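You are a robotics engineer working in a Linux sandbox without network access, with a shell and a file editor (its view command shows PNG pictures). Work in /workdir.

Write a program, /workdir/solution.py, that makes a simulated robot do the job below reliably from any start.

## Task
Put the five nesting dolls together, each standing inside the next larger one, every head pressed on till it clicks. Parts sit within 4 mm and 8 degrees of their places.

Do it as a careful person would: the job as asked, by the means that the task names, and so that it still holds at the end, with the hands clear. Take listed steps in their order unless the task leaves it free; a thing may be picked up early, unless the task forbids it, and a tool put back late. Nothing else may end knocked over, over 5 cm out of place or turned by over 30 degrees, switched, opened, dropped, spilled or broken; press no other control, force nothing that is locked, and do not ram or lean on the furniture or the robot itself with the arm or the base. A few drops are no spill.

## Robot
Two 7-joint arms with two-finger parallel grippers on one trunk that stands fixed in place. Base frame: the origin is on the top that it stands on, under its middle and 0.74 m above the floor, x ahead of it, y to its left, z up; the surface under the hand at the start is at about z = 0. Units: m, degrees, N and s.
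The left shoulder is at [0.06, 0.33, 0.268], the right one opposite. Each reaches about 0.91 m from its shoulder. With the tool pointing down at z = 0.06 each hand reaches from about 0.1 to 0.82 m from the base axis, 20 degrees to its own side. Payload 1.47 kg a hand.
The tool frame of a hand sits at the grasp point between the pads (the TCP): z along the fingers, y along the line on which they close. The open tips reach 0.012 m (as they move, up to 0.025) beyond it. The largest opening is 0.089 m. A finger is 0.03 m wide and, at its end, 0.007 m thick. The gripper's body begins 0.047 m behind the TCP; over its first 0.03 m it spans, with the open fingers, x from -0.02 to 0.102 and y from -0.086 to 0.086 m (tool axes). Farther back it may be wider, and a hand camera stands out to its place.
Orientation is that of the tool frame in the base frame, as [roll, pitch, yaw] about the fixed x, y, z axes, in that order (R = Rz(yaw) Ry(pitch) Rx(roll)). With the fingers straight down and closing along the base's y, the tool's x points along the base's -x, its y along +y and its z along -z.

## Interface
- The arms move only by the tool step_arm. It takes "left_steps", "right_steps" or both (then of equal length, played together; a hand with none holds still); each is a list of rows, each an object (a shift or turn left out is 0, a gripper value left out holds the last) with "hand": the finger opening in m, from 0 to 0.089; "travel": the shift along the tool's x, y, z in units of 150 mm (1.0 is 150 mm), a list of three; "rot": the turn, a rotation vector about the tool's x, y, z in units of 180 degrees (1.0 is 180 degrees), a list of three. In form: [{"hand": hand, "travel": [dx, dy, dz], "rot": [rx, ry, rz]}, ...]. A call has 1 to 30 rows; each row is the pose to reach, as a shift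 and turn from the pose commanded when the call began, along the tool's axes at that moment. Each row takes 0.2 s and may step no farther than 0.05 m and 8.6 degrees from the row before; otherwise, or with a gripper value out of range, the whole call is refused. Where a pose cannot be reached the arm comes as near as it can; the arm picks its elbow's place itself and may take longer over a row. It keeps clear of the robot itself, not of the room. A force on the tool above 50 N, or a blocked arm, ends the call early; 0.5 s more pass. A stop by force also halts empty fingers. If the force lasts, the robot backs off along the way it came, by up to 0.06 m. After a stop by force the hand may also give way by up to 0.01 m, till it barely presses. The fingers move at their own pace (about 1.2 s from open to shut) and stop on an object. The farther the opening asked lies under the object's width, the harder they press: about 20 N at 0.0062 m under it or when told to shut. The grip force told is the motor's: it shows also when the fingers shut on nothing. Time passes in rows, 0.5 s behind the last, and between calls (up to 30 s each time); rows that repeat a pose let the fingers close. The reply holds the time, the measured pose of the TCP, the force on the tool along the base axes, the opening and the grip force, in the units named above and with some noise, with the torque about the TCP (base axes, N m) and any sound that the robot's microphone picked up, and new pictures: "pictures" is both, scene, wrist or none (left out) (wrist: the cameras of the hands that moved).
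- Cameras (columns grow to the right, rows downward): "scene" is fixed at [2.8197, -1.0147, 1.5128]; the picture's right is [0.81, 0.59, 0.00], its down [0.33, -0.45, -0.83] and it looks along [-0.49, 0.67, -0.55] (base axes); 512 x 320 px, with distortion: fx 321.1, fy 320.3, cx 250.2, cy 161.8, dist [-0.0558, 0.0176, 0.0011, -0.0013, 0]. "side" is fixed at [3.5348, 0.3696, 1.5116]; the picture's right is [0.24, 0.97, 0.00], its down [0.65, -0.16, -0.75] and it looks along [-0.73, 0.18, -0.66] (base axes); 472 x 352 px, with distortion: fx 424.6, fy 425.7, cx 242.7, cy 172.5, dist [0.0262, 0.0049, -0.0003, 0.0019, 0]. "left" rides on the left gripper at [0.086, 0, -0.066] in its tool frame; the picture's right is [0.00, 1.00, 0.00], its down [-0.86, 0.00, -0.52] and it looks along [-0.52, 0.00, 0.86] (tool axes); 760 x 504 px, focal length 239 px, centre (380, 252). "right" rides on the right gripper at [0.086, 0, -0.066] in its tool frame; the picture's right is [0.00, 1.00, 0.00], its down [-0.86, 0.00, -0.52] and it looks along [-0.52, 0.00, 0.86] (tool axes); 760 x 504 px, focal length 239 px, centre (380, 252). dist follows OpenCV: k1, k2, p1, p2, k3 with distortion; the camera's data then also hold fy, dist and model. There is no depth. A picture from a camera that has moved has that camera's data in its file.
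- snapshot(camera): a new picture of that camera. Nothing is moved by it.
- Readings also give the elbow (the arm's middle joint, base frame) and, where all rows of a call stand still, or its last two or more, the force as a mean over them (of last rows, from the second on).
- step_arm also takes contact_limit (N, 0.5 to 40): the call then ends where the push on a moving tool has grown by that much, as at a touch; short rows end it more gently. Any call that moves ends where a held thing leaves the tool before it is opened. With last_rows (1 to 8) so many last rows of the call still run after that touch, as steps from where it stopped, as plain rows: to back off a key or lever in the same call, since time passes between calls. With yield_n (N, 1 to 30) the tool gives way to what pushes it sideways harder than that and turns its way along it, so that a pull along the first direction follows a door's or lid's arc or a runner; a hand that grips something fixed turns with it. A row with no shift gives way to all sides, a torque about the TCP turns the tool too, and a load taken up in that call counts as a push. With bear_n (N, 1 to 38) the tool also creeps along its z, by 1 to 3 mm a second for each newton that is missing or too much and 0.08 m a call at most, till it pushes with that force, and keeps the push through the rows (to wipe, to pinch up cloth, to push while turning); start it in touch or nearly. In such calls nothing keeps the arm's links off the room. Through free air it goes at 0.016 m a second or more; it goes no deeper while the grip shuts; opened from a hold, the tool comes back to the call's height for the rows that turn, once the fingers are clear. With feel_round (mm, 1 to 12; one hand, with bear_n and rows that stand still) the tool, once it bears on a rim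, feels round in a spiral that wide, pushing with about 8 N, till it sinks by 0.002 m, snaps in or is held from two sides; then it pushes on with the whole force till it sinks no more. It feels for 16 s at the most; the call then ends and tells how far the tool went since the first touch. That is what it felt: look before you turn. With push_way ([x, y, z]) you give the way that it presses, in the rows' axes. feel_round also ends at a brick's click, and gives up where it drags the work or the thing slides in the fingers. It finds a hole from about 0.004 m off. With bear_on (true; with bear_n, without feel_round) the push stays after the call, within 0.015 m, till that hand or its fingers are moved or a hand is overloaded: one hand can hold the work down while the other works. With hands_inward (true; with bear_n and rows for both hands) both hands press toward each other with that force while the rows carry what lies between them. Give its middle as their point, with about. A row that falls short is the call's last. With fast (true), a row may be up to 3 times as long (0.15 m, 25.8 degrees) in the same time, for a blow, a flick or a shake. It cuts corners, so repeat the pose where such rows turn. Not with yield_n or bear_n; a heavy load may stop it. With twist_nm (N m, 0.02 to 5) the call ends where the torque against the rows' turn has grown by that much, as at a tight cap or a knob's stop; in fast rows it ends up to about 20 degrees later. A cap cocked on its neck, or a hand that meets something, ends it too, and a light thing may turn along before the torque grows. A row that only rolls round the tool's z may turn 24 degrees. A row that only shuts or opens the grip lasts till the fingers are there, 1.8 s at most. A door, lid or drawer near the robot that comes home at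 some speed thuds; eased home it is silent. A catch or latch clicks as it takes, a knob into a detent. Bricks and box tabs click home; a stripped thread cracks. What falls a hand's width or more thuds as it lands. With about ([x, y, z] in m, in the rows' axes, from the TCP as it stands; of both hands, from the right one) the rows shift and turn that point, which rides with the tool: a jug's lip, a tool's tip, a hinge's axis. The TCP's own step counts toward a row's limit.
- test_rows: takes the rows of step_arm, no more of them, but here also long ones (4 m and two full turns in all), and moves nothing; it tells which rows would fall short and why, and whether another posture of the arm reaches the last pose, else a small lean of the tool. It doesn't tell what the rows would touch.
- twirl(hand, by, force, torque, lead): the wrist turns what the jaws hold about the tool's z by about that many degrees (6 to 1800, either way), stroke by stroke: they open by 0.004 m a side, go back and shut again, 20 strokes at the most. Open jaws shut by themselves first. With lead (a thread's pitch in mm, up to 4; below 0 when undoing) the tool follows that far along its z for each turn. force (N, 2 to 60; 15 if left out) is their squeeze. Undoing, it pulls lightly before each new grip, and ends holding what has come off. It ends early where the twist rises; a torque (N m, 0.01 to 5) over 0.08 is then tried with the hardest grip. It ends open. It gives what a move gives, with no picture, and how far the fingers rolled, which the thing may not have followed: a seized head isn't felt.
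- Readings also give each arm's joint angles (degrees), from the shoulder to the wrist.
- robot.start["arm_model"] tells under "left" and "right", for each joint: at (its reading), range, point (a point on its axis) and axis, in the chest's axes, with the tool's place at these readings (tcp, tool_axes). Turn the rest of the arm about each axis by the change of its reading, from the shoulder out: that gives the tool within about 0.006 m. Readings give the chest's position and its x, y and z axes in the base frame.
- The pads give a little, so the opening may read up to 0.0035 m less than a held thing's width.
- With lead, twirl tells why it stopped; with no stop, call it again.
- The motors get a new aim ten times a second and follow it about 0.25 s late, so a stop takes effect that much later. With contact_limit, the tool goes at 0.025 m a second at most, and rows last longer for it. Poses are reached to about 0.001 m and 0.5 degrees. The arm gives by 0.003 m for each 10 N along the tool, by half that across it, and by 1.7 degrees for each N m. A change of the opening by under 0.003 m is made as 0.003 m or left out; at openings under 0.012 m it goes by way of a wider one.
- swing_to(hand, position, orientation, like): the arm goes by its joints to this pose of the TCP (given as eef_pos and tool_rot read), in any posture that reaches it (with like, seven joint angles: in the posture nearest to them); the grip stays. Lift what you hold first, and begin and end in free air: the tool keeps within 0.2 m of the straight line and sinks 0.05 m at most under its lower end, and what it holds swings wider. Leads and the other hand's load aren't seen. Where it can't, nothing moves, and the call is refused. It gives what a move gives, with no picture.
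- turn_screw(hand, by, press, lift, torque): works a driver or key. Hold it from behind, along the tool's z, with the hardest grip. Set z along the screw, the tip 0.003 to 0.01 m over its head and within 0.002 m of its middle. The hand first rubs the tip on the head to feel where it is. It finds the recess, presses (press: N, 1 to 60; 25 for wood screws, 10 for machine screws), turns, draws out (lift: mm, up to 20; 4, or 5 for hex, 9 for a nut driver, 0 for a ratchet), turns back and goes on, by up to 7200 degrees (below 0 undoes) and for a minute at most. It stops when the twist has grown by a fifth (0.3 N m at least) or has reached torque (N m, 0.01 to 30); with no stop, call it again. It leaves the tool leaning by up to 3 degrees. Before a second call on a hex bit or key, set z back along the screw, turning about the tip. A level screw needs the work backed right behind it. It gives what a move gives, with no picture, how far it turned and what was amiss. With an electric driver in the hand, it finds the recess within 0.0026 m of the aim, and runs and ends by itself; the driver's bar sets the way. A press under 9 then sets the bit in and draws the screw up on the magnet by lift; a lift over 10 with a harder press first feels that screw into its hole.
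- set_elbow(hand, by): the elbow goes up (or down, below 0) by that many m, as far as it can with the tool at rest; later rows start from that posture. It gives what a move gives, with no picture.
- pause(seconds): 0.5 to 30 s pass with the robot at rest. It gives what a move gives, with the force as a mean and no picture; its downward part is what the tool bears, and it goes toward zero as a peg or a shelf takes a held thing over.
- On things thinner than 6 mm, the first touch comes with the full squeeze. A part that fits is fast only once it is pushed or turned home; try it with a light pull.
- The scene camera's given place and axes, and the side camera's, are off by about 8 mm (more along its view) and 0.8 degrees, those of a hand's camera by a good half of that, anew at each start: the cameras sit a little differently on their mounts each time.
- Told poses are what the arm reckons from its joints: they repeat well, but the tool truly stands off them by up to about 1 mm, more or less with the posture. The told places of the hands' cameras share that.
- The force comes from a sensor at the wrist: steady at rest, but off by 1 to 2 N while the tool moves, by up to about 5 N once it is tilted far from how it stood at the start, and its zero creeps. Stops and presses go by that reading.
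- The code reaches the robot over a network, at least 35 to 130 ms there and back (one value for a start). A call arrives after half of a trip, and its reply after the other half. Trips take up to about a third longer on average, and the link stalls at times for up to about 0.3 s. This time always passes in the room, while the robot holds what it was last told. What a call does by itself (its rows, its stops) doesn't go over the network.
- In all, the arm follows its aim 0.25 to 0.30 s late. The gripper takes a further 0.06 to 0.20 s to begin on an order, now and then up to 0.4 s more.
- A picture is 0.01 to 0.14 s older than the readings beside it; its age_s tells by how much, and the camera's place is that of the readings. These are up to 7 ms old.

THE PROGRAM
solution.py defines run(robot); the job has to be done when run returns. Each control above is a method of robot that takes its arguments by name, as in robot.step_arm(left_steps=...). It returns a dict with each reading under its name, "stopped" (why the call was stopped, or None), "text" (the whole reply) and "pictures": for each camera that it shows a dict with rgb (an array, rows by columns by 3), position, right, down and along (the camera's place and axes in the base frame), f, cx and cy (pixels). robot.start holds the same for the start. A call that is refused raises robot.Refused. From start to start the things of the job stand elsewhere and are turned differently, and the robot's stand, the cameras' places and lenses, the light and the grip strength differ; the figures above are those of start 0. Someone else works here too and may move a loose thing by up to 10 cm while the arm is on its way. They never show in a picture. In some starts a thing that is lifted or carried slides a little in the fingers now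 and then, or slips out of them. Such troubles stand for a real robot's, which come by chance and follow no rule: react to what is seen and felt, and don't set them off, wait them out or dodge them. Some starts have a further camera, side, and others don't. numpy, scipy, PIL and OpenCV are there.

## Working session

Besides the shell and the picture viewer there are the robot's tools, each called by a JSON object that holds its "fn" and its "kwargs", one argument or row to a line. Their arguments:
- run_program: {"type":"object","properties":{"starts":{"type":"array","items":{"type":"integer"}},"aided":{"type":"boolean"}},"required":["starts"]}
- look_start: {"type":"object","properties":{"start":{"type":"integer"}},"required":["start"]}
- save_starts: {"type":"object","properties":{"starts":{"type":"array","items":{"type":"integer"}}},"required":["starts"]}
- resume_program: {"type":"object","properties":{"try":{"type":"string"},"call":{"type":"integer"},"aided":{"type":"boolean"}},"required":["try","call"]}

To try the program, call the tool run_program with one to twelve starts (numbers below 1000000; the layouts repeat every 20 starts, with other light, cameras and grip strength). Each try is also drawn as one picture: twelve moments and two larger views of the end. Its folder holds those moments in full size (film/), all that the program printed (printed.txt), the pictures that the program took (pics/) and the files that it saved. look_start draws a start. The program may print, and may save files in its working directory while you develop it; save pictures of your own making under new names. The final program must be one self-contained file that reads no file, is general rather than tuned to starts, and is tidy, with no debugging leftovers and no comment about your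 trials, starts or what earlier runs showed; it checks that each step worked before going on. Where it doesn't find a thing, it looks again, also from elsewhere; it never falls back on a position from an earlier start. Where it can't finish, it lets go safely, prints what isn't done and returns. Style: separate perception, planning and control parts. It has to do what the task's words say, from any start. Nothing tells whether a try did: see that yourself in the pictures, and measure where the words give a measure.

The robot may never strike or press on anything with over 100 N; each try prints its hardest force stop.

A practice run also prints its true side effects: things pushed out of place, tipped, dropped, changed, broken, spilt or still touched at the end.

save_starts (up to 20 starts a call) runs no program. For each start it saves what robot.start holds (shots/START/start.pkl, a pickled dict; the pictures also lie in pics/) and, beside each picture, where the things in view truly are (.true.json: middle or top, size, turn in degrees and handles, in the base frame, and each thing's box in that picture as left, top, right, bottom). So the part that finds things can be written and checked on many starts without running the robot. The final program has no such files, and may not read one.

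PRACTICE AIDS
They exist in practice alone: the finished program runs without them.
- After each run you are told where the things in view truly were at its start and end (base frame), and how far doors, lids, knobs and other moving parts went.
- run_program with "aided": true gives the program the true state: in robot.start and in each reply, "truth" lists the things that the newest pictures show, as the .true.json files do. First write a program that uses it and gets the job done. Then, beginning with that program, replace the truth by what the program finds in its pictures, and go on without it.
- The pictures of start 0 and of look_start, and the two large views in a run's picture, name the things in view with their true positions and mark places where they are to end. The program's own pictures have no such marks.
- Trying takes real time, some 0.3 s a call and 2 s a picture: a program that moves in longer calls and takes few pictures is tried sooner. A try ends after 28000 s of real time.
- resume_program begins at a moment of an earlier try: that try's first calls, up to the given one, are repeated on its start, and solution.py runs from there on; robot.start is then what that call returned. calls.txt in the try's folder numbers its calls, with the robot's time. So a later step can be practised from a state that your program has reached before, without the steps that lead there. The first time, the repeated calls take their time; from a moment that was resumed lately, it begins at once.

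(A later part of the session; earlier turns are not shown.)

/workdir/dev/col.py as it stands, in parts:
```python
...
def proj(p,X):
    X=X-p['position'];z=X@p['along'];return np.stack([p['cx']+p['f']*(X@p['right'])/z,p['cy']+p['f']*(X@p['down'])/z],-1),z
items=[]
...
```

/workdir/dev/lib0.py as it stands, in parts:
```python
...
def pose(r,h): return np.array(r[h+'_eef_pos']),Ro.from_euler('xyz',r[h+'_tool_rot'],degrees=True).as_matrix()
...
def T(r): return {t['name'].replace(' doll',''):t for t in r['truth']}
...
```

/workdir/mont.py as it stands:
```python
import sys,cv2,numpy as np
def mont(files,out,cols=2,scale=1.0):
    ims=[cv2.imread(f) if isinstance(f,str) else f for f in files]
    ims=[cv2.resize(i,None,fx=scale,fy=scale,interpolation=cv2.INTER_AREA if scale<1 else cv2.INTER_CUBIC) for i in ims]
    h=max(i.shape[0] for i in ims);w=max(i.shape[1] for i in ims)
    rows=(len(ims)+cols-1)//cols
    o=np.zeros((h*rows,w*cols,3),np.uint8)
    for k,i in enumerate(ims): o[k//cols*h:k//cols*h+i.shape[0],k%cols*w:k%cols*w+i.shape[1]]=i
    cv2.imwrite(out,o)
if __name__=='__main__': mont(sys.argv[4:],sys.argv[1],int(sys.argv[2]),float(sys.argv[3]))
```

View /workdir/v/a.png

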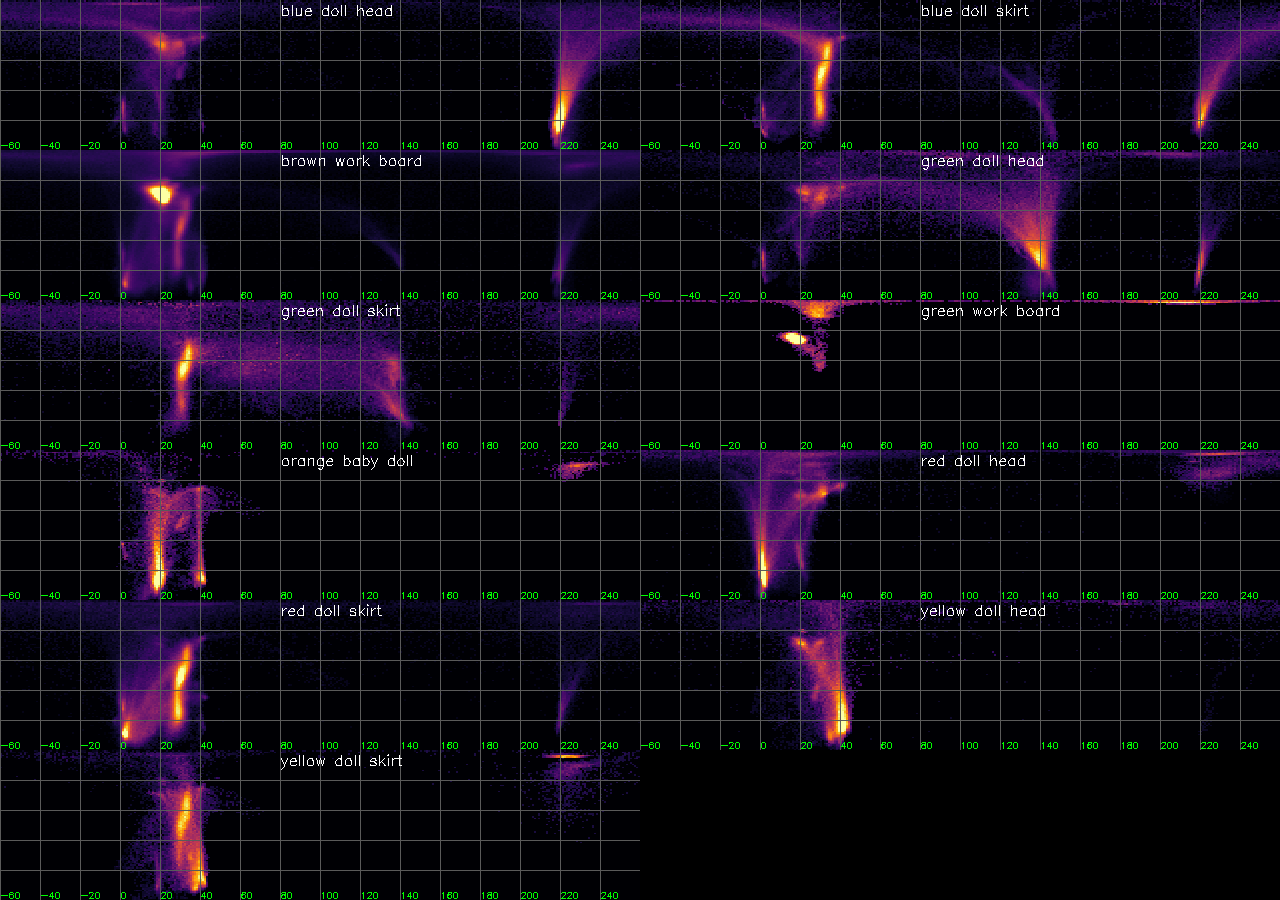

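```bash
cd /workdir; cat > dev/p1_model.py <<'E'
"""Puts five nesting dolls together, from the smallest outward.

Models:      the shapes of the dolls, of the hand and of the arms.
Perception:  finds the pieces in the hand cameras' pictures and calibrates those cameras.
Planning:    chooses grasps, places to set down and low, clear ways.
Control:     moves the arms, checks every step and decides anew from what it sees.
"""
import itertools
from dataclasses import dataclass, replace

import cv2
import numpy as np
from scipy import ndimage, sparse
from scipy.sparse.csgraph import dijkstra
from scipy.spatial.transform import Rotation

# ======================================================================================
# Models
# ======================================================================================

UP = np.array([0.0, 0.0, 1.0])

# The dolls, smallest first: colour, largest radius and height when closed.
COLOURS = ("orange", "yellow", "green", "blue", "red")
RADII = (0.0091, 0.0143, 0.0195, 0.02475, 0.030)
HEIGHTS = (0.030, 0.048, 0.069, 0.0935, 0.123)
# Their common outline: (share of the height, share of the largest radius).
OUTLINE = np.array([
    (0.0, 0.76), (0.035, 0.80), (0.1, 0.87), (0.2, 0.95), (0.32, 1.0), (0.42, 0.99), (0.5, 0.96),
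    (0.56, 0.89), (0.62, 0.78), (0.68, 0.70), (0.74, 0.68), (0.81, 0.67), (0.88, 0.59), (0.94, 0.44),
    (0.98, 0.24), (1.0, 0.0)])
FOOT_BAND, BELLY, SEAM, NECK, DOME = 0.035, 0.36, 0.42, 0.69, 0.79  # shares of the height
LIP_HEIGHT, LEDGE, CHAMFER, WALL, FLOOR = 0.005, 0.0017, 0.0008, 0.0033, 0.004
BOARD_SIZE, BOARD_TOP = np.array([0.5, 0.22]), 0.007
PAINT, WOOD, HOLE, DARK = range(4)


def unit(v):
    return v / np.maximum(np.linalg.norm(v, axis=-1, keepdims=True), 1e-12)


def turn(axis, degrees):
    return Rotation.from_rotvec(np.asarray(axis, float) * np.radians(degrees)).as_matrix()


def angle_between(a, b):
    return float(np.degrees(np.arccos(np.clip(a @ b, -1, 1))))


def turn_onto(a, b):
    """The smallest rotation that takes the direction a to b."""
    return turn(unit(np.cross(a, b)), angle_between(a, b))


def level(degrees):
    """The level direction with that bearing."""
    return np.array([np.cos(np.radians(degrees)), np.sin(np.radians(degrees)), 0.0])


def bearing(v):
    return float(np.degrees(np.arctan2(v[1], v[0])))


def wrap(degrees):
    return (degrees + 180) % 360 - 180


def frames_along(axes):
    """Rotation matrices whose third columns are the given axes."""
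    helper = np.where(np.abs(axes[..., 2:]) < 0.8, UP, level(0))
    x = unit(np.cross(helper, axes))
    return np.stack([x, np.cross(axes, x), axes], -1)


def revolve(rz, count):
    """Turns (radius, height) pairs round the z axis: an array of pairs by count by 3."""
    phi = np.arange(count) * 2 * np.pi / count
    r, z = rz[:, :1], rz[:, 1:]
    return np.stack([r * np.cos(phi), r * np.sin(phi), z + 0 * phi], -1)


class Shape:
    """A skirt, a head or a closed doll: a solid of revolution, with z upward from its foot."""

    def __init__(self, size, kind):
        self.size, self.kind = size, kind
        self.name = f"{COLOURS[size]} {kind}"
        self.radius, self.full_height = RADII[size], HEIGHTS[size]
        self.first_share = SEAM if kind == "head" else 0.0
        self.bands, self.rings = self._make_bands()
        self.outline = np.vstack([points for _, points in self.bands])
        self.height = self.outline[:, 1].max()
        self.bound = np.hypot(self.radius, self.height / 2)
        self.wall = np.vstack([p for _, p in self.bands if p[-1, 1] > p[0, 1]])
        self.mesh = self._make_mesh()
        self.patches = self._make_patches()
        self.lying_tilt = min(range(70, 121, 2), key=self.rest_height)

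    def z_at(self, share):
        return (share - self.first_share) * self.full_height

    def radius_at(self, z):
        return np.interp(z, self.wall[:, 1], self.wall[:, 0])

    def rest_height(self, tilt):
        """Height of the middle over the lowest point, with the axis that far from upright."""
        r, z = self.outline.T
        return np.max(r * np.sin(np.radians(tilt)) + (self.height / 2 - z) * np.cos(np.radians(tilt)))

    def _side(self, low, high):
        shares = [low, *(s for s in OUTLINE[:, 0] if low < s < high), high]
        return np.array([(self.radius * np.interp(s, *OUTLINE.T), self.z_at(s)) for s in shares])

    def _make_bands(self):
        """The smooth bands (material, outline) and the sharp rings (material, rz, normal, outward)."""
        seam = self._side(SEAM, 1.0)[0]
        r, z = seam
        foot = self._side(0.0, FOOT_BAND)
        base = [(DARK, [(0, 0), foot[0]]), (DARK, foot)]
        if self.kind == "head":
            mouth = (r - LEDGE, 0)
            bands = [(HOLE, [(0, 0), mouth]), (WOOD, [mouth, seam]), (PAINT, self._side(SEAM, 1.0))]
            rings = [(HOLE, mouth, [(0, -1)], (1, 0)), (PAINT, seam, [(0, -1), (1, 0)], (0, -1))]
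        elif self.kind == "skirt":
            top = z + LIP_HEIGHT
            lip = [seam, (r - LEDGE, z), (r - LEDGE, top - 1.5 * CHAMFER), (r - LEDGE - CHAMFER, top),
                   (r - WALL, top)]
            bands = [*base, (PAINT, self._side(FOOT_BAND, SEAM)),
                     *((WOOD, pair) for pair in zip(lip, lip[1:])), (HOLE, [lip[-1], (0, top)])]
            rings = [(HOLE, lip[-1], [(0, 1)], (1, 0)), (PAINT, seam, [(0, 1), (1, 0)], (0, 1))]
        else:
            bands, rings = [*base, (PAINT, self._side(FOOT_BAND, 1.0))], []
        return [(material, np.array(points, float)) for material, points in bands], rings

    def _sample_bands(self, spacing):
        """For each band: its material, evenly spaced outline points and their normals."""
        for material, points in self.bands:
            run = np.r_[0, np.cumsum(np.linalg.norm(np.diff(points, axis=0), axis=1))]
            at = np.linspace(0, run[-1], int(np.ceil(run[-1] / spacing)) + 1)
            rz = np.stack([np.interp(at, run, column) for column in points.T], 1)
            yield material, rz, unit(np.gradient(rz, axis=0))[:, ::-1] * (1, -1)

    def _make_mesh(self):
        """A grid of surface points with normals and materials, to find the contour on."""
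        bands = list(self._sample_bands(self.radius / 8))
        return (revolve(np.vstack([rz for _, rz, _ in bands]), 48),
                revolve(np.vstack([normals for _, _, normals in bands]), 48),
                np.concatenate([np.full(len(rz), material) for material, rz, _ in bands]))

    def _make_patches(self):
        """Small surface patches (place from the middle, normal times area, material)."""
        places, areas, materials = [], [], []
        spacing = self.radius / 4
        for material, rz, _ in self._sample_bands(spacing):
            for a, b in zip(rz, rz[1:]):
                middle = (a + b) / 2 - (0, self.height / 2)
                girth = 2 * np.pi * middle[0]
                count = int(np.ceil(girth / spacing))
                places.append(revolve(middle[None], count)[0])
                areas.append(revolve((b - a)[None, ::-1] * (1, -1) * girth / count, count)[0])
                materials += [material] * count
        return np.vstack(places), np.vstack(areas), np.array(materials)


SHAPES = {(size, kind): Shape(size, kind) for size in range(len(COLOURS))
          for kind in (("doll", "skirt", "head") if size else ("doll",))}


@dataclass(frozen=True, eq=False)
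class Pose:
    """A rigid frame: its origin and the matrix whose columns are its axes."""
    at: np.ndarray
    axes: np.ndarray

    def to_world(self, points):
        return points @ self.axes.T + self.at

    def to_local(self, points):
        return (points - self.at) @ self.axes

    def inverse(self):
        return Pose(-self.at @ self.axes, self.axes.T)

    def shifted(self, by):
        return Pose(self.at + by, self.axes)


@dataclass(frozen=True, eq=False)
class Piece:
    """A shape somewhere: its middle and the direction from its foot to its top."""
    shape: Shape
    middle: np.ndarray
    axis: np.ndarray

    @property
    def foot(self):
        return self.middle - self.axis * self.shape.height / 2

    @property
    def tilt(self):
        return angle_between(self.axis, UP)

    @property
    def lowest(self):
        return self.middle[2] - self.shape.rest_height(self.tilt)

    @property
    def highest(self):
        return self.middle[2] + self.shape.rest_height(180 - self.tilt)

    def point_at(self, share):
        return self.foot + self.axis * self.shape.z_at(share)

    def carried_by(self, pose):
        return Piece(self.shape, pose.to_world(self.middle), pose.axes @ self.axis)

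    def gap_to(self, points):
        """About how far the points are outside the piece, taken as solid."""
        offsets = points - self.foot
        z = offsets @ self.axis
        r = np.sqrt(np.maximum(np.sum(offsets ** 2, -1) - z ** 2, 0))
        aside, beyond = r - self.shape.radius_at(z), np.maximum(-z, z - self.shape.height)
        return np.where((aside > 0) & (beyond > 0), np.hypot(aside, beyond), np.maximum(aside, beyond))

    def surface(self):
        return Pose(self.middle, frames_along(self.axis)).to_world(self.shape.patches[0])


def standing(shape, foot, axis=UP):
    return Piece(shape, foot + axis * shape.height / 2, axis)


MAX_OPENING, PAD_HALF_WIDTH = 0.089, 0.015


def tip_reach(opening):
    """How far the fingertips stand beyond the TCP: they swing on links 55 mm long."""
    return np.sqrt(0.055 ** 2 - (opening / 2 - 0.009) ** 2) - 0.030


def finger_boxes(opening):
    """The fingers and their links as boxes (x, y and z ranges) in the tool frame."""
    tip, inner = tip_reach(opening), opening / 2
    steps = ((0.0, 0.014, 0.007), (0.014, 0.042, 0.014), (0.042, 0.052, 0.022), (0.052, 0.062, 0.033),
             (0.062, 0.088, 0.046))
    return [((-0.016, 0.016), sorted((side * inner, side * (inner + thickness))), (tip - far, tip - near))
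            for near, far, thickness in steps for side in (-1, 1)]


PALM_BOX = ((-0.028, 0.028), (-0.052, 0.052), (-0.075, -0.047))
REAR_BOXES = [((-0.039, 0.039), (-0.050, 0.050), (-0.170, -0.075)),   # housing
              ((-0.062, -0.039), (-0.018, 0.018), (-0.125, -0.083)),  # plug
              ((0.039, 0.072), (-0.015, 0.015), (-0.130, -0.092)),    # camera bracket
              ((0.072, 0.108), (-0.022, 0.022), (-0.104, -0.066))]    # camera


def box_points(box, spacing):
    """Points over the faces of a box, at most that far apart."""
    ticks = [np.linspace(low, high, int(np.ceil((high - low) / spacing)) + 1) for low, high in box]
    grid = np.stack(np.meshgrid(*ticks, indexing="ij"), -1)
    outer = np.ones(grid.shape[:3], bool)
    outer[1:-1, 1:-1, 1:-1] = False
    return grid[outer]


E
cat > dev/p2_perception.py <<'E'
# ======================================================================================
# Perception
# ======================================================================================

# After white balance: hue, how far it may be off, and the saturation from which it counts.
PAINT_TONES = ((18, 7, 0.52), (41, 6.5, 0.48), (135, 40, 0.22), (222, 26, 0.28), (0, 9, 0.42))
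WOOD_TONE = (31.5, 6.5, 0.27)
WORK_AREA = np.array([(-0.15, -0.62), (0.9, 0.62)])
GOOD_MATCH = 0.35


def ramp(x, low, high):
    return np.clip((x - low) / (high - low), 0, 1)


def white_balanced(rgb):
    """The picture scaled so that its bright, pale parts (the table top) are 1, 1, 1."""
    pixels = rgb[::4, ::4].reshape(-1, 3).astype(float)
    pixels = pixels[(pixels.max(1) < 250) & (pixels.min(1) > 0.6 * pixels.max(1))]
    brightness = pixels.sum(1)
    white = np.median(pixels[brightness >= 0.75 * np.percentile(brightness, 97)], 0)
    return (rgb / white).astype(np.float32)


class Mount:
    """How a hand camera truly sits, as a correction in the frame of its told pose."""

    def __init__(self):
        self.correction = np.zeros(6)

    def correct(self, told):
        return Pose(told.to_world(self.correction[:3]),
                    told.axes @ Rotation.from_rotvec(self.correction[3:]).as_matrix())


class View:
    """One picture of a hand camera, with the colours in it sorted."""

    def __init__(self, picture, mount, tool, opening):
        self.told = Pose(np.array(picture["position"]), Rotation.from_matrix(
            np.array([picture["right"], picture["down"], picture["along"]]).T).as_matrix())
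        self.focal, self.centre = picture["f"], np.array([picture["cx"], picture["cy"]]) - 0.5
        self.mount, self.tool = mount, tool
        self.image = cv2.GaussianBlur(white_balanced(picture["rgb"]), (0, 0), 0.7)
        hue, saturation, value = cv2.split(cv2.cvtColor(self.image, cv2.COLOR_RGB2HSV))
        saturation = saturation * value / (value + 0.02)
        lit = ramp(saturation * value, 0.02, 0.045)

        def share(tone, spread, least):
            return (lit * ramp(-np.abs(wrap(hue - tone)), -1.25 * spread, -0.75 * spread)
                    * ramp(saturation, least - 0.06, least + 0.06))

        self.paints = [share(*tone) for tone in PAINT_TONES]
        self.wood = share(*WOOD_TONE)
        self.plain = np.clip(1 - sum(self.paints) - self.wood, 0, 1)
        self.open = self._open_pixels(opening)

    @property
    def camera(self):
        return self.mount.correct(self.told)

    def _open_pixels(self, opening):
        """1 where the hand itself doesn't block the view."""
        mask = np.zeros(self.wood.shape, np.uint8)
        mask[1:-1, 1:-1] = 1
        for box in finger_boxes(opening) + [PALM_BOX]:
            corners = self.project(np.array(list(itertools.product(*box))))
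            cv2.fillConvexPoly(mask, cv2.convexHull(corners.astype(np.int32)), 0)
        return cv2.erode(mask, np.ones((3, 3))).astype(np.float32)

    def project(self, points):
        local = self.camera.to_local(points)
        return self.centre + self.focal * local[..., :2] / np.maximum(local[..., 2:], 1e-3)

    def ray(self, pixel):
        return unit(self.camera.axes @ np.r_[(pixel - self.centre) / self.focal, 1])

    @staticmethod
    def sample(image, pixels):
        """The image at a two-dimensional array of pixels; 0 outside it."""
        return cv2.remap(image, np.clip(pixels, -9, 9999).astype(np.float32), None, cv2.INTER_LINEAR)

    def evidence(self, size):
        """Per pixel and material, how much it speaks for a doll of that size being there."""
        paint = self.paints[size]
        return np.dstack([paint - self.plain - 0.4 * self.wood,
                          0.8 * self.wood - 0.4 * self.plain - 0.3 * paint,
                          0.8 * self.wood - 0.8 * self.plain - 0.7 * paint,
                          -0.7 * paint - 0.3 * self.wood]) * self.open[..., None]


class Matcher:
    """Scores poses of one doll's pieces by the colours that they would cover."""

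    def __init__(self, size, views):
        self.size, self.views = size, views
        self.evidence = [view.evidence(size) for view in views]

    def _cover(self, shape, middles, axes):
        """For each view: the pixels of the patches, the areas they show and the evidence there."""
        places, areas, materials = shape.patches
        turned = frames_along(axes).transpose(0, 2, 1)
        points, normals = places @ turned + middles[:, None], areas @ turned
        for view, evidence in zip(self.views, self.evidence):
            sight = view.camera.at - points
            shown = np.maximum(np.einsum("ijk,ijk->ij", sight, normals), 0)
            shown *= view.focal ** 2 / np.einsum("ijk,ijk->ij", sight, sight) ** 1.5
            pixels = view.project(points)
            yield view, pixels, shown, view.sample(evidence, pixels)[:, np.arange(len(places)), materials]

    def scores(self, shape, middles, axes):
        return sum((shown * votes).sum(1) for _, _, shown, votes in self._cover(shape, middles, axes))

    def quality(self, piece, others=()):
        """The mean evidence over what can be seen of the piece, and the share that can be seen."""
        total = seen = whole = 1e-9
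        for view, pixels, shown, votes in self._cover(piece.shape, piece.middle[None], piece.axis[None]):
            shown = shown * (piece.shape.patches[2] != DARK)
            clear = shown * ~hidden(piece.surface(), view.camera.at, others)
            total += np.sum(clear * votes)
            seen += np.sum(clear * view.sample(view.open, pixels))
            whole += np.sum(shown)
        return total / max(seen, 20.0), seen / whole

    def spots(self):
        """Sight lines (origin, direction) through the larger blobs of the doll's paint."""
        found = []
        for view in self.views:
            mask = (view.paints[self.size] * view.open > 0.5).astype(np.uint8)
            mask = cv2.morphologyEx(mask, cv2.MORPH_OPEN, np.ones((2, 2)))
            _, _, stats, centres = cv2.connectedComponentsWithStats(
                cv2.morphologyEx(mask, cv2.MORPH_CLOSE, np.ones((5, 5))))
            origin = view.camera.at
            for area, centre in zip(stats[1:, cv2.CC_STAT_AREA], centres[1:]):
                ray = view.ray(centre)
                if area < 8 or ray[2] > -0.25:
                    continue
                distance = (0.02 - origin[2]) / ray[2]
                place = origin + distance * ray
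                slant = ray @ view.camera.axes[:, 2]
                extent = area * slant ** 3 * (distance / view.focal / RADII[self.size]) ** 2
                if 0.1 < extent < 12 and np.all((place[:2] > WORK_AREA[0]) & (place[:2] < WORK_AREA[1])):
                    found.append((extent, place, origin, ray))
        kept = []
        for spot in sorted(found, key=lambda spot: -spot[0]):
            if all(np.linalg.norm(spot[1] - other[1]) > 0.8 * RADII[self.size] for other in kept):
                kept.append(spot)
        return [spot[2:] for spot in kept[:12]]

    def search(self, shape, origin, ray):
        """The best resting poses of the shape near a sight line, as (score, piece), best first."""
        steps = np.linspace(-0.8, 0.8, 5) * shape.radius
        shifts = np.array(list(itertools.product(steps, steps, [0])))
        starts = []
        for tilt, headings in ((0, 1), (180, 1), (shape.lying_tilt, 12)):
            height = BOARD_TOP / 2 + shape.rest_height(tilt)
            middles = origin + ray * (height - origin[2]) / ray[2] + shifts
            for heading in np.arange(headings) * 360 / headings:
                axis = turn(level(heading), tilt) @ UP
                scores = self.scores(shape, middles, axis[None])
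                starts.append((scores.max(), Piece(shape, middles[scores.argmax()], axis)))
        best = [starts[0]] + sorted(starts[1:], key=lambda start: -start[0])[:2]
        if max(score for score, _ in best) <= 0:
            return []
        return sorted((self.climb(piece) for _, piece in best), key=lambda found: -found[0])

    def climb(self, piece, reach=0.3):
        """Improves a pose by a shrinking random search; reach is in radii and in radians."""
        random = np.random.default_rng(0)
        shape, middle, axis = piece.shape, piece.middle, piece.axis
        for spread in reach * 0.78 ** np.arange(9):
            middles = middle + random.normal(0, 0.7 * spread * shape.radius, (48, 3))
            axes = unit(axis + random.normal(0, spread, (48, 3)))
            middles[0], axes[0] = middle, axis
            best = np.argsort(-self.scores(shape, middles, axes))[:5]
            middle, axis = middles[best].mean(0), unit(axes[best].mean(0))
        return self.scores(shape, middle[None], axis[None])[0], Piece(shape, middle, axis)


def hidden(points, eye, pieces):
    """Which points have one of the pieces between them and the eye."""
    rays = unit(eye - points)
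    blocked = np.zeros(len(points), bool)
    for piece in pieces:
        along = np.sum((piece.middle - points) * rays, 1)
        near = np.linalg.norm(points + rays * along[:, None] - piece.middle, axis=1) < piece.shape.bound
        if near.any():
            steps = along[near, None] + np.linspace(-1, 1, 24) * piece.shape.bound
            gaps = piece.gap_to(points[near, None] + steps[..., None] * rays[near, None])
            blocked[near] |= np.any((gaps < -0.0004) & (steps > 0.001), 1)
    return blocked


def overlap(a, b):
    """Whether two pieces would take the same room, other than as a doll's parts nest."""
    if np.linalg.norm(a.middle - b.middle) > a.shape.bound + b.shape.bound:
        return False
    return max(np.mean(a.gap_to(b.surface()) < -0.002), np.mean(b.gap_to(a.surface()) < -0.002)) > 0.12


def model_edges(piece, eye):
    """The edges that the piece shows: points, outward directions across the sight, material inside."""
    frame = Pose(piece.foot, frames_along(piece.axis))
    eye = frame.to_local(eye)
    points, normals, materials = piece.shape.mesh
    facing = np.sum((eye - points) * normals, -1)
    materials = np.broadcast_to(materials[:, None], facing.shape)
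    edges = []
    for direction in (0, 1):
        facing2, points2, normals2, materials2 = (
            np.roll(array, -1, direction) for array in (facing, points, normals, materials))
        crossing = facing * facing2 < 0
        crossing[-1] = False
        share = (facing[crossing] / (facing - facing2)[crossing])[:, None]
        edges.append((points[crossing] * (1 - share) + points2[crossing] * share,
                      unit(normals[crossing] * (1 - share) + normals2[crossing] * share),
                      np.where(facing > 0, materials, materials2)[crossing]))
    for material, place, faces, outward in piece.shape.rings:
        ring, outward, *faces = revolve(np.array([place, outward, *faces], float), 64)
        shown = np.all([np.sum(unit(eye - ring) * face, 1) > 0.1 for face in faces], 0)
        across = unit(np.cross(np.cross(UP, ring), eye - ring))
        across *= np.sign(np.sum(across * outward, 1))[:, None]
        edges.append((ring[shown], across[shown], np.full(shown.sum(), material)))
    points, across, materials = (np.concatenate(column) for column in zip(*edges))
    keep = materials != DARK
    return frame.to_world(points[keep]), across[keep] @ frame.axes.T, materials[keep]


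def measure_edges(piece, view, others, reach):
    """Seeks the piece's edges up to `reach` pixels from where they are expected.

    Returns the model points, their directions (in pixels per metre) and the offsets found (pixels).
    """
    eye = view.camera.at
    points, across, materials = model_edges(piece, eye)
    shown = ~hidden(points, eye, [piece, *others]) & (view.camera.to_local(points)[:, 2] > 0.02)
    if not shown.any():
        return np.zeros((0, 3)), np.zeros((0, 3)), np.zeros(0)
    points, across, materials = points[shown], across[shown], materials[shown, None]
    pixels = view.project(points)
    slope = (view.project(points + 1e-4 * across) - pixels) / 1e-4
    steps = np.arange(-reach - 2, reach + 2.1, 0.5)
    lines = pixels[:, None] + steps[:, None] * unit(slope)[:, None]
    colours = view.sample(view.image, lines)
    change = np.linalg.norm(colours[:, 5:-3] - colours[:, 3:-5], axis=2)
    inside = np.select([materials == PAINT, materials == WOOD],
                       [view.sample(view.paints[piece.shape.size], lines), view.sample(view.wood, lines)],
                       -2 * np.log(colours.sum(2) + 0.03))
    fitting = ramp(inside[:, :-8] - inside[:, 8:], 0.0, 0.4)
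    fitting = ndimage.maximum_filter1d(fitting, 3, axis=1)
    fitting *= ndimage.minimum_filter1d(view.sample(view.open, lines), 7, axis=1)[:, 4:-4] > 0.99
    before, here, after = change[:, :-2], change[:, 1:-1], change[:, 2:]
    offsets = steps[5:-5]
    merit = (here >= before) & (here > after) & (here > 0.012)
    merit = merit * np.sqrt(here) * fitting[:, 1:-1] * np.exp(-0.5 * (offsets / reach) ** 2)
    best = np.arange(len(points)), merit.argmax(1)
    fine = 0.25 * (after - before)[best] / np.maximum((2 * here - before - after)[best], 1e-6)
    found = (merit[best] > 0) & (fitting[:, 1:-1][best] > 0.5)
    across = across * np.linalg.norm(slope, axis=1, keepdims=True)
    return points[found], across[found], (offsets[best[1]] + fine)[found]


def motion_rows(points, across, pivot):
    """How edge offsets change with a small shift, and a small turn about the pivot."""
    return np.hstack([across, np.cross(points - pivot, across)])


def edge_weights(offsets, reach):
    return 1 / (1 + (offsets / (0.25 * reach)) ** 2)


def nudged(piece, step):
    return Piece(piece.shape, piece.middle + step[:3], Rotation.from_rotvec(step[3:]).apply(piece.axis))


def stiffness(shift, degrees, axes=np.eye(3)):
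    """The weight of a pose that is trusted to about that shift and turn, along the given axes."""
    both = np.kron(np.eye(2), axes)
    spread = np.r_[np.broadcast_to(shift, 3), np.broadcast_to(np.radians(degrees), 3)]
    return both @ np.diag(spread ** -2.0) @ both.T


def fit_piece(piece, views, others=(), trust=None, reaches=(5, 4, 3, 2, 2, 2)):
    """Fits a pose to the edges in the views; `trust` ties it to the pose that it starts from."""
    trust = stiffness(0.01, 20) if trust is None else trust
    moved = np.zeros(6)
    for reach in reaches:
        normal, pull = trust.copy(), -trust @ moved
        for view in views:
            points, across, offsets = measure_edges(piece, view, others, reach)
            rows = motion_rows(points, across, piece.middle)
            weighted = rows.T * edge_weights(offsets, reach)
            normal += weighted @ rows
            pull += weighted @ offsets
        step = np.linalg.solve(normal, pull)
        moved += step
        piece = nudged(piece, step)
    return piece


def calibrate(mount, pieces, views):
    """Fits the camera's mount and the pieces together, to views with the wrist turned variously."""
    trust = stiffness(0.006, 0.8)
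    for reach in (14, 12, 9, 7, 5, 4, 3, 2, 2, 2):
        normal = np.kron(np.eye(len(pieces) + 1), stiffness(0.004, 12 / reach))
        pull = np.zeros(len(normal))
        normal[:6, :6], pull[:6] = trust, -trust @ mount.correction
        for (index, piece), view in itertools.product(enumerate(pieces, 1), views):
            others = [other for other in pieces if other is not piece]
            points, across, offsets = measure_edges(piece, view, others, reach)
            rows = np.hstack([-motion_rows(points, across, view.camera.at) @ np.kron(np.eye(2), view.told.axes),
                              motion_rows(points, across, piece.middle)])
            weighted = rows.T * edge_weights(offsets, reach)
            slots = np.r_[0:6, 6 * index:6 * index + 6]
            normal[np.ix_(slots, slots)] += weighted @ rows
            pull[slots] += weighted @ offsets
        steps = np.linalg.solve(normal, pull).reshape(-1, 6)
        mount.correction = mount.correction + steps[0]
        pieces = [nudged(piece, step) for piece, step in zip(pieces, steps[1:])]
    return pieces


def find_pieces(size, kinds, views, known):
    """Looks for the given kinds of one doll's pieces; a closed doll rules out its skirt and head."""
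    matcher = Matcher(size, views)
    found = {kind: [(0.0, None)] for kind in ("doll", "skirt", "head")}
    for (origin, ray), kind in itertools.product(matcher.spots(), kinds):
        for score, piece in matcher.search(SHAPES[size, kind], origin, ray):
            if (-0.015 < piece.lowest < 0.025 and not any(overlap(piece, other) for other in known)
                    and matcher.quality(piece, known)[0] > GOOD_MATCH):
                found[kind].append((score, piece))
    choices = [[doll] for doll in found["doll"]]
    choices += [[skirt, head] for skirt, head in itertools.product(found["skirt"], found["head"])
                if not (skirt[1] and head[1] and overlap(skirt[1], head[1]))]
    best = max(choices, key=lambda choice: sum(score for score, _ in choice))
    return [fit_piece(piece, views, known) for _, piece in best if piece]


E
cat > dev/t1.py <<'E'
import sys,pickle,time,glob
exec(open('dev/p1_model.py').read()+open('dev/p2_perception.py').read())
np.set_printoptions(precision=1,suppress=True,linewidth=200)
def mkview(r,h,m): return View(r['pictures'][h],m,Pose(np.array(r[h+'_eef_pos']),Rotation.from_euler('xyz',r[h+'_tool_rot'],degrees=True).as_matrix()),r[h+'_width'])
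def tname(s): return 'orange baby doll' if s.size==0 else f'{COLOURS[s.size]} doll {s.kind}'
if __name__=='__main__':
  out={}
  for d in sorted(glob.glob('runs/006*')):
    log=pickle.load(open(d+'/log.pkl','rb'));m=Mount()
    V=[mkview(r,h,m) for tag,h,r in log if tag in('survey','cal')]
    tr={t['name']:t for tag,h,r in log for t in r['truth']}
    t0=time.time();P=[]
    for size in range(4,-1,-1): P+=find_pieces(size,('doll','skirt','head') if size else('doll',),V[:3],P)
    t1=time.time();P=calibrate(m,P,V)
    print(d,len(P),'t %.1f %.1f'%(t1-t0,time.time()-t1),m.correction[:3]*1e3,np.degrees(m.correction[3:]),np.std([v.tool.to_local(v.told.at) for v in V],0)*1e3)
    for p in P:
        t=tr.get(tname(p.shape))
        print('  ',p.shape.name,(p.middle-t['centre'])*1e3 if t else p.middle*1e3,'%.1f'%p.tilt,t and t['tilt'],'low %.1f'%(p.lowest*1e3),'q %.2f'%Matcher(p.shape.size,V[:3]).quality(p,[o for o in P if o is not p])[0])
    out[d]=(m.correction,[((p.shape.size,p.shape.kind),p.middle,p.axis) for p in P])
  pickle.dump(out,open('dev/cal.pkl','wb'))
E
python3 dev/t1.py
```

```text
runs/006_start0 9 t 3.3 1.5 [ 3.7 -0.4  2.4] [-0.1  0.1  0. ] [0.6 0.5 0.2]
   red skirt [ 0.   1.8 -0.7] 1.0 0 low 6.6 q 0.68
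   red head [0.3 1.1 0.4] 9.7 9 low 0.3 q 0.83
   blue skirt [-0.3  1.2 -0.1] 0.4 0 low 6.7 q 0.46
   blue head [0.6 0.3 1.3] 0.7 0 low 7.9 q 0.86
   green skirt [ 0.7  1.1 -0. ] 0.7 0 low -0.2 q 0.38
   green head [-0.7  1.3 -0.1] 1.5 0 low 6.4 q 0.79
   yellow skirt [-1.1  0.3 -0.8] 81.7 82 low -0.6 q 0.71
   yellow head [-3.   1.7 -8.2] 111.4 0 low 2.0 q 0.49
   orange doll [-0.2  0.6  0. ] 3.1 0 low 6.7 q 0.81
runs/006_start14 9 t 3.2 1.6 [ 2.3  1.9 -2.8] [ 0.2 -0.  -0.5] [0.6 0.4 0.1]
   red skirt [ 1.2  0.5 -0.1] 0.2 0 low 7.5 q 0.69
   red head [ 1.  -0.1  0.2] 1.0 0 low 7.0 q 0.85
   blue skirt [0.5 0.3 0.4] 16.9 17 low 0.7 q 0.55
   blue head [1.  0.8 0.9] 0.3 0 low 7.6 q 0.84
   green skirt [ 1.1  0.3 -0. ] 26.7 27 low 0.1 q 0.54
   green head [ 0.1 -0.   0.4] 0.2 0 low 7.3 q 0.54
   yellow skirt [ 0.7  0.6 -0.5] 0.5 0 low 6.9 q 0.65
   yellow head [ 0.9  0.3 -0.3] 17.8 19 low 0.2 q 0.80
   orange doll [0.8 0.4 0.8] 3.2 0 low 7.5 q 0.65
runs/006_start15 9 t 3.4 1.4 [-3.8 -2.5 -0.3] [ 0.  -0.5  0.2] [0.3 0.4 0.2]
   red skirt [-2.  -0.9  0.2] 0.4 0 low 7.8 q 0.65
   red head [ 0.3 -1.2 -0.8] 2.1 0 low -1.6 q 0.45
   blue skirt [-0.6 -0.7  0.6] 0.5 0 low 7.3 q 0.58
   blue head [-1.2 -0.7  0.6] 1.4 0 low 6.9 q 0.80
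   green skirt [-1.  -1.8  0.4] 0.4 0 low 7.3 q 0.33
   green head [-1.9 -0.9 -0.3] 21.8 21 low -0.1 q 0.85
   yellow skirt [-1.9 -0.1  0.3] 22.9 22 low 0.5 q 0.62
   yellow head [-4.5 -0.3 -7.3] 100.3 0 low 2.0 q 0.56
   orange doll [-0.9 -0.9  1.3] 1.3 0 low 8.1 q 0.83
runs/006_start19 9 t 2.9 1.4 [4.9 2.6 4.7] [ 0.1  0.1 -0. ] [0.5 0.6 0.3]
   red skirt [ 0.  -0.7 -0.1] 0.7 0 low 7.3 q 0.72
   red head [-0.3 -0.7 -0.4] 1.2 0 low 6.3 q 0.49
   blue skirt [ 3.8 -2.9 -2.2] 15.0 0 low 0.6 q 0.66
   blue head [ 0.7 -0.1  2.4] 0.2 0 low 9.2 q 0.72
   green skirt [ 0.8 -1.   0.6] 0.9 0 low 0.4 q 0.32
   green head [ 1.1 -0.3  0.1] 0.7 0 low 6.8 q 0.79
   yellow skirt [55.8 24.  -4.4] 119.3 0 low -0.9 q 0.64
   yellow head [-56.5 -18.3  -2.3] 173.5 0 low 4.8 q 0.69
   orange doll [ 1.5 -0.5  2. ] 4.7 0 low 8.5 q 0.94
runs/006_start7 9 t 3.1 1.4 [1.4 0.3 0.3] [0.1 0.5 0.5] [0.5 0.5 0.3]
   red skirt [-0.6  1.2  0.9] 1.4 0 low 8.1 q 0.73
   red head [-0.4  1.9  0.5] 1.9 0 low -0.1 q 0.88
   blue skirt [-0.7  1.9  1.3] 0.2 0 low 8.1 q 0.52
   blue head [0.1 1.9 1.5] 0.3 0 low 8.2 q 0.43
   green skirt [-0.5  1.4  0.9] 0.7 0 low 7.8 q 0.53
   green head [-0.4  2.1  0.9] 0.1 0 low 7.9 q 0.89
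   yellow skirt [179.2 -28.2  -5.1] 92.6 0 low 0.5 q 0.61
   yellow head [-176.4   29.1   -4.6] 165.2 0 low 2.9 q 0.61
   orange doll [0.  1.8 1.3] 91.2 90 low 1.3 q 0.66
runs/006_start9 8 t 2.6 1.3 [-2.9  2.8 -5.8] [-0.2 -0.1  0.2] [0.4 0.4 0.2]
   red skirt [ 0.5 -0.3  0.6] 1.1 0 low 7.8 q 0.72
   red head [-0.1 -0.   1.3] 1.3 0 low 7.9 q 0.95
   blue skirt [1.3 0.1 0.4] 0.2 0 low 7.2 q 0.53
   blue head [-0.3 -0.2  0.4] 0.7 0 low 7.0 q 0.56
   green skirt [ 0.5 -0.9  0.8] 0.7 0 low 0.6 q 0.54
   yellow skirt [ 0.9  0.  -0.3] 1.0 0 low 6.9 q 0.61
   yellow head [ 0.9 -0.5  1. ] 107.7 107 low 1.4 q 0.80
   orange doll [0.7 0.  1.7] 0.5 0 low 8.6 q 0.75
```

```bash
cd /workdir; cat > dev/t2.py <<'E'
exec(open('dev/t1.py').read().split("if __name__")[0])
np.set_printoptions(precision=2)
log=pickle.load(open('runs/006_start14/log.pkl','rb'))
N=turn([0,1,0],-31.13)@np.array([[0,1,0],[-1,0,0],[0,0,1.]]).T
for tag,h,r in log:
    if h in r['pictures']:
        v=mkview(r,h,Mount());d=v.tool.to_local(v.told.at)-[0.086,0,-0.0662]
        e=Rotation.from_matrix(v.told.axes@(v.tool.axes@N).T).as_rotvec(degrees=True)
        print(r[h+'_eef_pos'],int(bearing(v.tool.axes[:,0])),d*1e3,v.tool.axes@d*1e3,e)
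cal=pickle.load(open('dev/cal.pkl','rb'))
ims=[]
for d,n in (('runs/006_start7','yellow doll head'),('runs/006_start7','yellow doll skirt'),('runs/006_start19','yellow doll head'),('runs/006_start9','green doll head')):
    log=pickle.load(open(d+'/log.pkl','rb'));m=Mount();m.correction=cal[d][0]
    tr={t['name']:t for tag,h,r in log for t in r['truth']}
    for tag,h,r in log:
        if tag=='survey':
            v=mkview(r,h,m);u=v.project(np.array(tr[n]['centre']))
            s=COLOURS.index(n.split()[0])
            for im in (np.clip(v.image[...,::-1],0,1)**0.8*255,np.dstack([v.wood,v.paints[s],v.paints[0]])*255):
                ims.append(cv2.getRectSubPix(im.astype('u1'),(50,50),tuple(u)))
sys.path.insert(0,'.')
from mont import mont
mont(ims,'v/a.png',6,3.5)
E
python3 dev/t2.py
```

```text
[0.3571, -0.0809, 0.2542] 45 [1.19 0.61 0.1 ] [ 1.27  0.41 -0.1 ] [ 0.01 -0.   -0.05]
[0.2572, 0.0181, 0.2041] 45 [1.51 0.39 0.05] [ 1.34  0.8  -0.05] [-0.02  0.03 -0.06]
[0.4568, -0.1806, 0.2045] 45 [1.21 0.34 0.15] [ 1.1   0.62 -0.15] [ 0.02  0.04 -0.07]
[0.3783, -0.0588, 0.1391] -64 [ 0.31 -0.93 -0.  ] [0.97 0.12 0.  ] [ 0.04  0.02 -0.04]
[0.3779, -0.0603, 0.1388] 44 [1.42 0.49 0.  ] [1.35 0.65 0.  ] [-0.01  0.03 -0.05]
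[0.3781, -0.0596, 0.1397] 155 [-0.44  0.48  0.2 ] [ 0.6   0.25 -0.2 ] [ 0.03 -0.06 -0.09]
[0.3786, -0.0603, 0.1591] 44 [1.26 0.35 0.29] [1.14 0.64 0.27] [ 0.05 -0.01  0.  ]
[0.3781, -0.0597, 0.1587] 44 [ 1.41  0.21 -0.19] [ 1.11  0.81 -0.42] [ 0.01  0.01 -0.04]
[0.3784, -0.0597, 0.1393] 44 [ 1.34  0.51 -0.02] [ 1.29  0.61 -0.2 ] [ 0.07  0.02 -0.02]
[0.3778, -0.0592, 0.1383] 45 [ 1.22  0.28 -0.15] [1.   0.73 0.26] [ 0.02 -0.03 -0.05]
```

View /workdir/v/a.png

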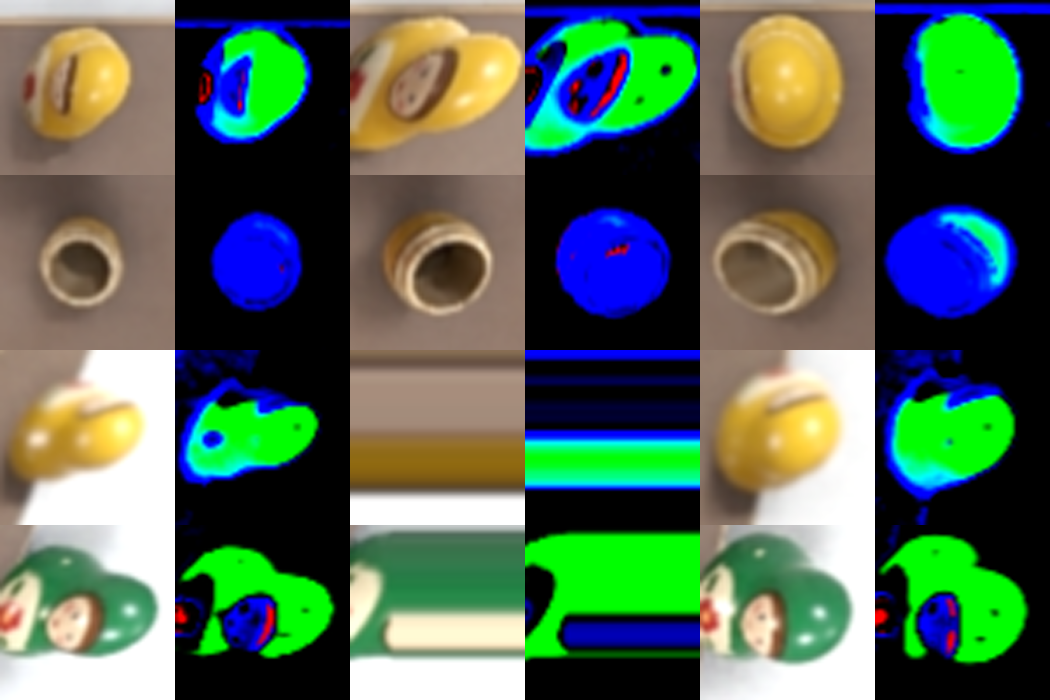

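```bash
cd /workdir; python3 - <<'E'
s=open('dev/p2_perception.py').read()
s=s.replace('''        self.wood = share(*WOOD_TONE)
        self.plain = np.clip(1 - sum(self.paints) - self.wood, 0, 1)
''','''        unpainted = np.clip(1 - sum(self.paints), 0, 1)
        self.wood = share(*WOOD_TONE) * unpainted
        self.plain = unpainted - self.wood
        brightest = cv2.dilate(value * self.wood, np.ones((15, 15))) + 1e-3
        self.hollow = self.wood * (1 - ramp(value / brightest, 0.55, 0.8) * ramp(saturation, 0.55, 0.42))
''')
s=s.replace('''        return np.dstack([paint - self.plain - 0.4 * self.wood,
                          0.8 * self.wood - 0.4 * self.plain - 0.3 * paint,
                          0.8 * self.wood - 0.8 * self.plain - 0.7 * paint,
''','''        return np.dstack([paint - 0.8 * self.plain + 0.3 * self.wood - 0.6 * self.hollow,
                          0.8 * self.wood - 0.4 * self.hollow - 0.4 * self.plain - 0.3 * paint,
                          self.hollow - 0.8 * self.plain - paint,
''')
s=s.replace("GOOD_MATCH = 0.35","GOOD_MATCH = 0.25")
open('dev/p2_perception.py','w').write(s)
E
sed -i "s/^        print('  ',p.shape.name/        if not t or np.abs(p.middle-t['centre']).max()>0.003 or abs(p.tilt-t['tilt'])>4: print('  ',p.shape.name/" dev/t1.py; python3 dev/t1.py
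cat > dev/t2.py <<'E'
exec(open('dev/t1.py').read().split("if __name__")[0])
np.set_printoptions(precision=2)
cal=pickle.load(open('dev/cal.pkl','rb'))
for d in sorted(glob.glob('runs/00[3-6]*')):
    log=pickle.load(open(d+'/log.pkl','rb'));m=Mount()
    h0=log[-1][1] if '006' not in d else log[3][1]
    V=[mkview(r,h,m) for tag,h,r in log if h in r['pictures'] and h==h0]
    A=np.vstack([np.hstack([v.tool.axes,np.eye(3)]) for v in V]);b=np.concatenate([v.told.at-v.tool.at for v in V])
    x=np.linalg.solve(A.T@A+np.diag([0,0,0,0,0,1e-2]),A.T@b);print(d,x*1e3,np.std(A@x-b).round(5)*1e3,np.mean([v.tool.axes.T@v.told.axes[:,2] for v in V],0)*100)
    if d in cal:
      tr={t['name']:t for tag,h,r in log for t in r['truth']}
      for mode in (0,1):
        if mode:
            for v in V: v.told=Pose(v.tool.to_world(np.array([0.086,0,-0.0662])),v.told.axes)
        m.correction=cal[d][0];P=calibrate(m,[Piece(SHAPES[k],a,b) for k,a,b in cal[d][1]],V)
        o=np.concatenate([measure_edges(p,v,[q for q in P if q is not p],2)[2] for p in P for v in V])
        print('   ',mode,len(o),np.mean(np.abs(o)).round(3),np.mean(o).round(3),m.correction[:3]*1e3,np.median([p.middle-tr[tname(p.shape)]['centre'] for p in P],0)*1e3)
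E
python3 dev/t2.py
```

```text
runs/006_start0 9 t 3.1 1.3 [ 3.7 -0.4  2.4] [-0.1  0.1  0. ] [0.6 0.5 0.2]
runs/006_start14 9 t 3.0 1.3 [ 2.3  1.9 -2.8] [ 0.2 -0.  -0.5] [0.6 0.4 0.1]
runs/006_start15 9 t 3.3 1.4 [-3.8 -2.5 -0.3] [ 0.  -0.5  0.2] [0.3 0.4 0.2]
runs/006_start19 9 t 3.1 1.4 [5.  2.8 4.8] [ 0.2  0.  -0. ] [0.5 0.6 0.3]
   orange doll [ 1.5 -0.5  2. ] 4.6 0 low 8.5 q 0.94
runs/006_start7 9 t 3.4 1.4 [1.5 0.4 0.4] [0.1 0.5 0.5] [0.5 0.5 0.3]
runs/006_start9 9 t 3.2 1.4 [-2.9  2.7 -5.8] [-0.2 -0.1  0.2] [0.4 0.4 0.2]
runs/003_start0 [ 86.43   0.04 -65.04   0.02   1.01   1.17] 0.13999999999999999 [-51.69  -0.02  85.6 ]
runs/004_start2 [ 86.27  -0.03 -65.65   0.81  -0.65   0.51] 0.12999999999999998 [-51.75   0.06  85.57]
runs/005_start22 [ 86.46   0.1  -65.88  -0.35  -0.84   0.33] 0.15 [-51.59   0.06  85.67]
runs/006_start0 [ 86.47   0.02 -66.5    0.01   0.98  -0.32] 0.19 [-51.73  -0.04  85.58]
    0 7119 0.468 0.057 [ 3.69 -0.38  2.41] [-0.12  1.04 -0.03]
    1 7077 0.482 0.083 [ 3.6  -0.84  1.54] [-0.16  0.03  0.15]
runs/006_start14 [ 86.4   -0.01 -66.4    0.92   0.36  -0.25] 0.12999999999999998 [-51.7   -0.06  85.6 ]
    0 7866 0.461 0.089 [ 2.34  1.86 -2.77] [0.92 0.3  0.21]
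    1 7833 0.471 0.09 [ 2.19  1.49 -3.22] [-0.    0.01  0.51]
runs/006_start15 [ 86.52  -0.08 -66.01  -0.37  -0.49   0.47] 0.16 [-51.73   0.06  85.58]
    0 7650 0.492 0.074 [-3.8  -2.48 -0.28] [-1.07 -0.87  0.47]
    1 7698 0.494 0.068 [-3.7  -2.98 -0.29] [-0.67 -0.33 -0.04]
runs/006_start19 [ 86.42  -0.07 -66.14   0.95  -0.7    0.12] 0.12000000000000001 [-51.68  -0.02  85.61]
    0 6804 0.52 -0.012 [4.98 2.83 4.78] [ 0.64 -0.51  0.32]
    1 6792 0.515 -0.004 [5.01 2.8  4.55] [-0.39  0.13  0.15]
runs/006_start7 [ 86.53  -0.06 -65.94   0.12   1.03   0.22] 0.11 [-51.75  -0.12  85.57]
    0 7909 0.439 0.109 [1.48 0.38 0.43] [-0.38  1.73  0.96]
    1 7922 0.429 0.113 [ 1.51 -0.18  0.4 ] [-0.39  0.73  0.84]
runs/006_start9 [ 86.41  -0.01 -66.19   0.71  -0.31   0.21] 0.12000000000000001 [-51.72  -0.1   85.59]
    0 8635 0.495 0.153 [-2.91  2.71 -5.81] [ 0.56 -0.11  0.55]
    1 8645 0.492 0.148 [-3.    2.39 -5.91] [-0.17  0.24  0.35]
```

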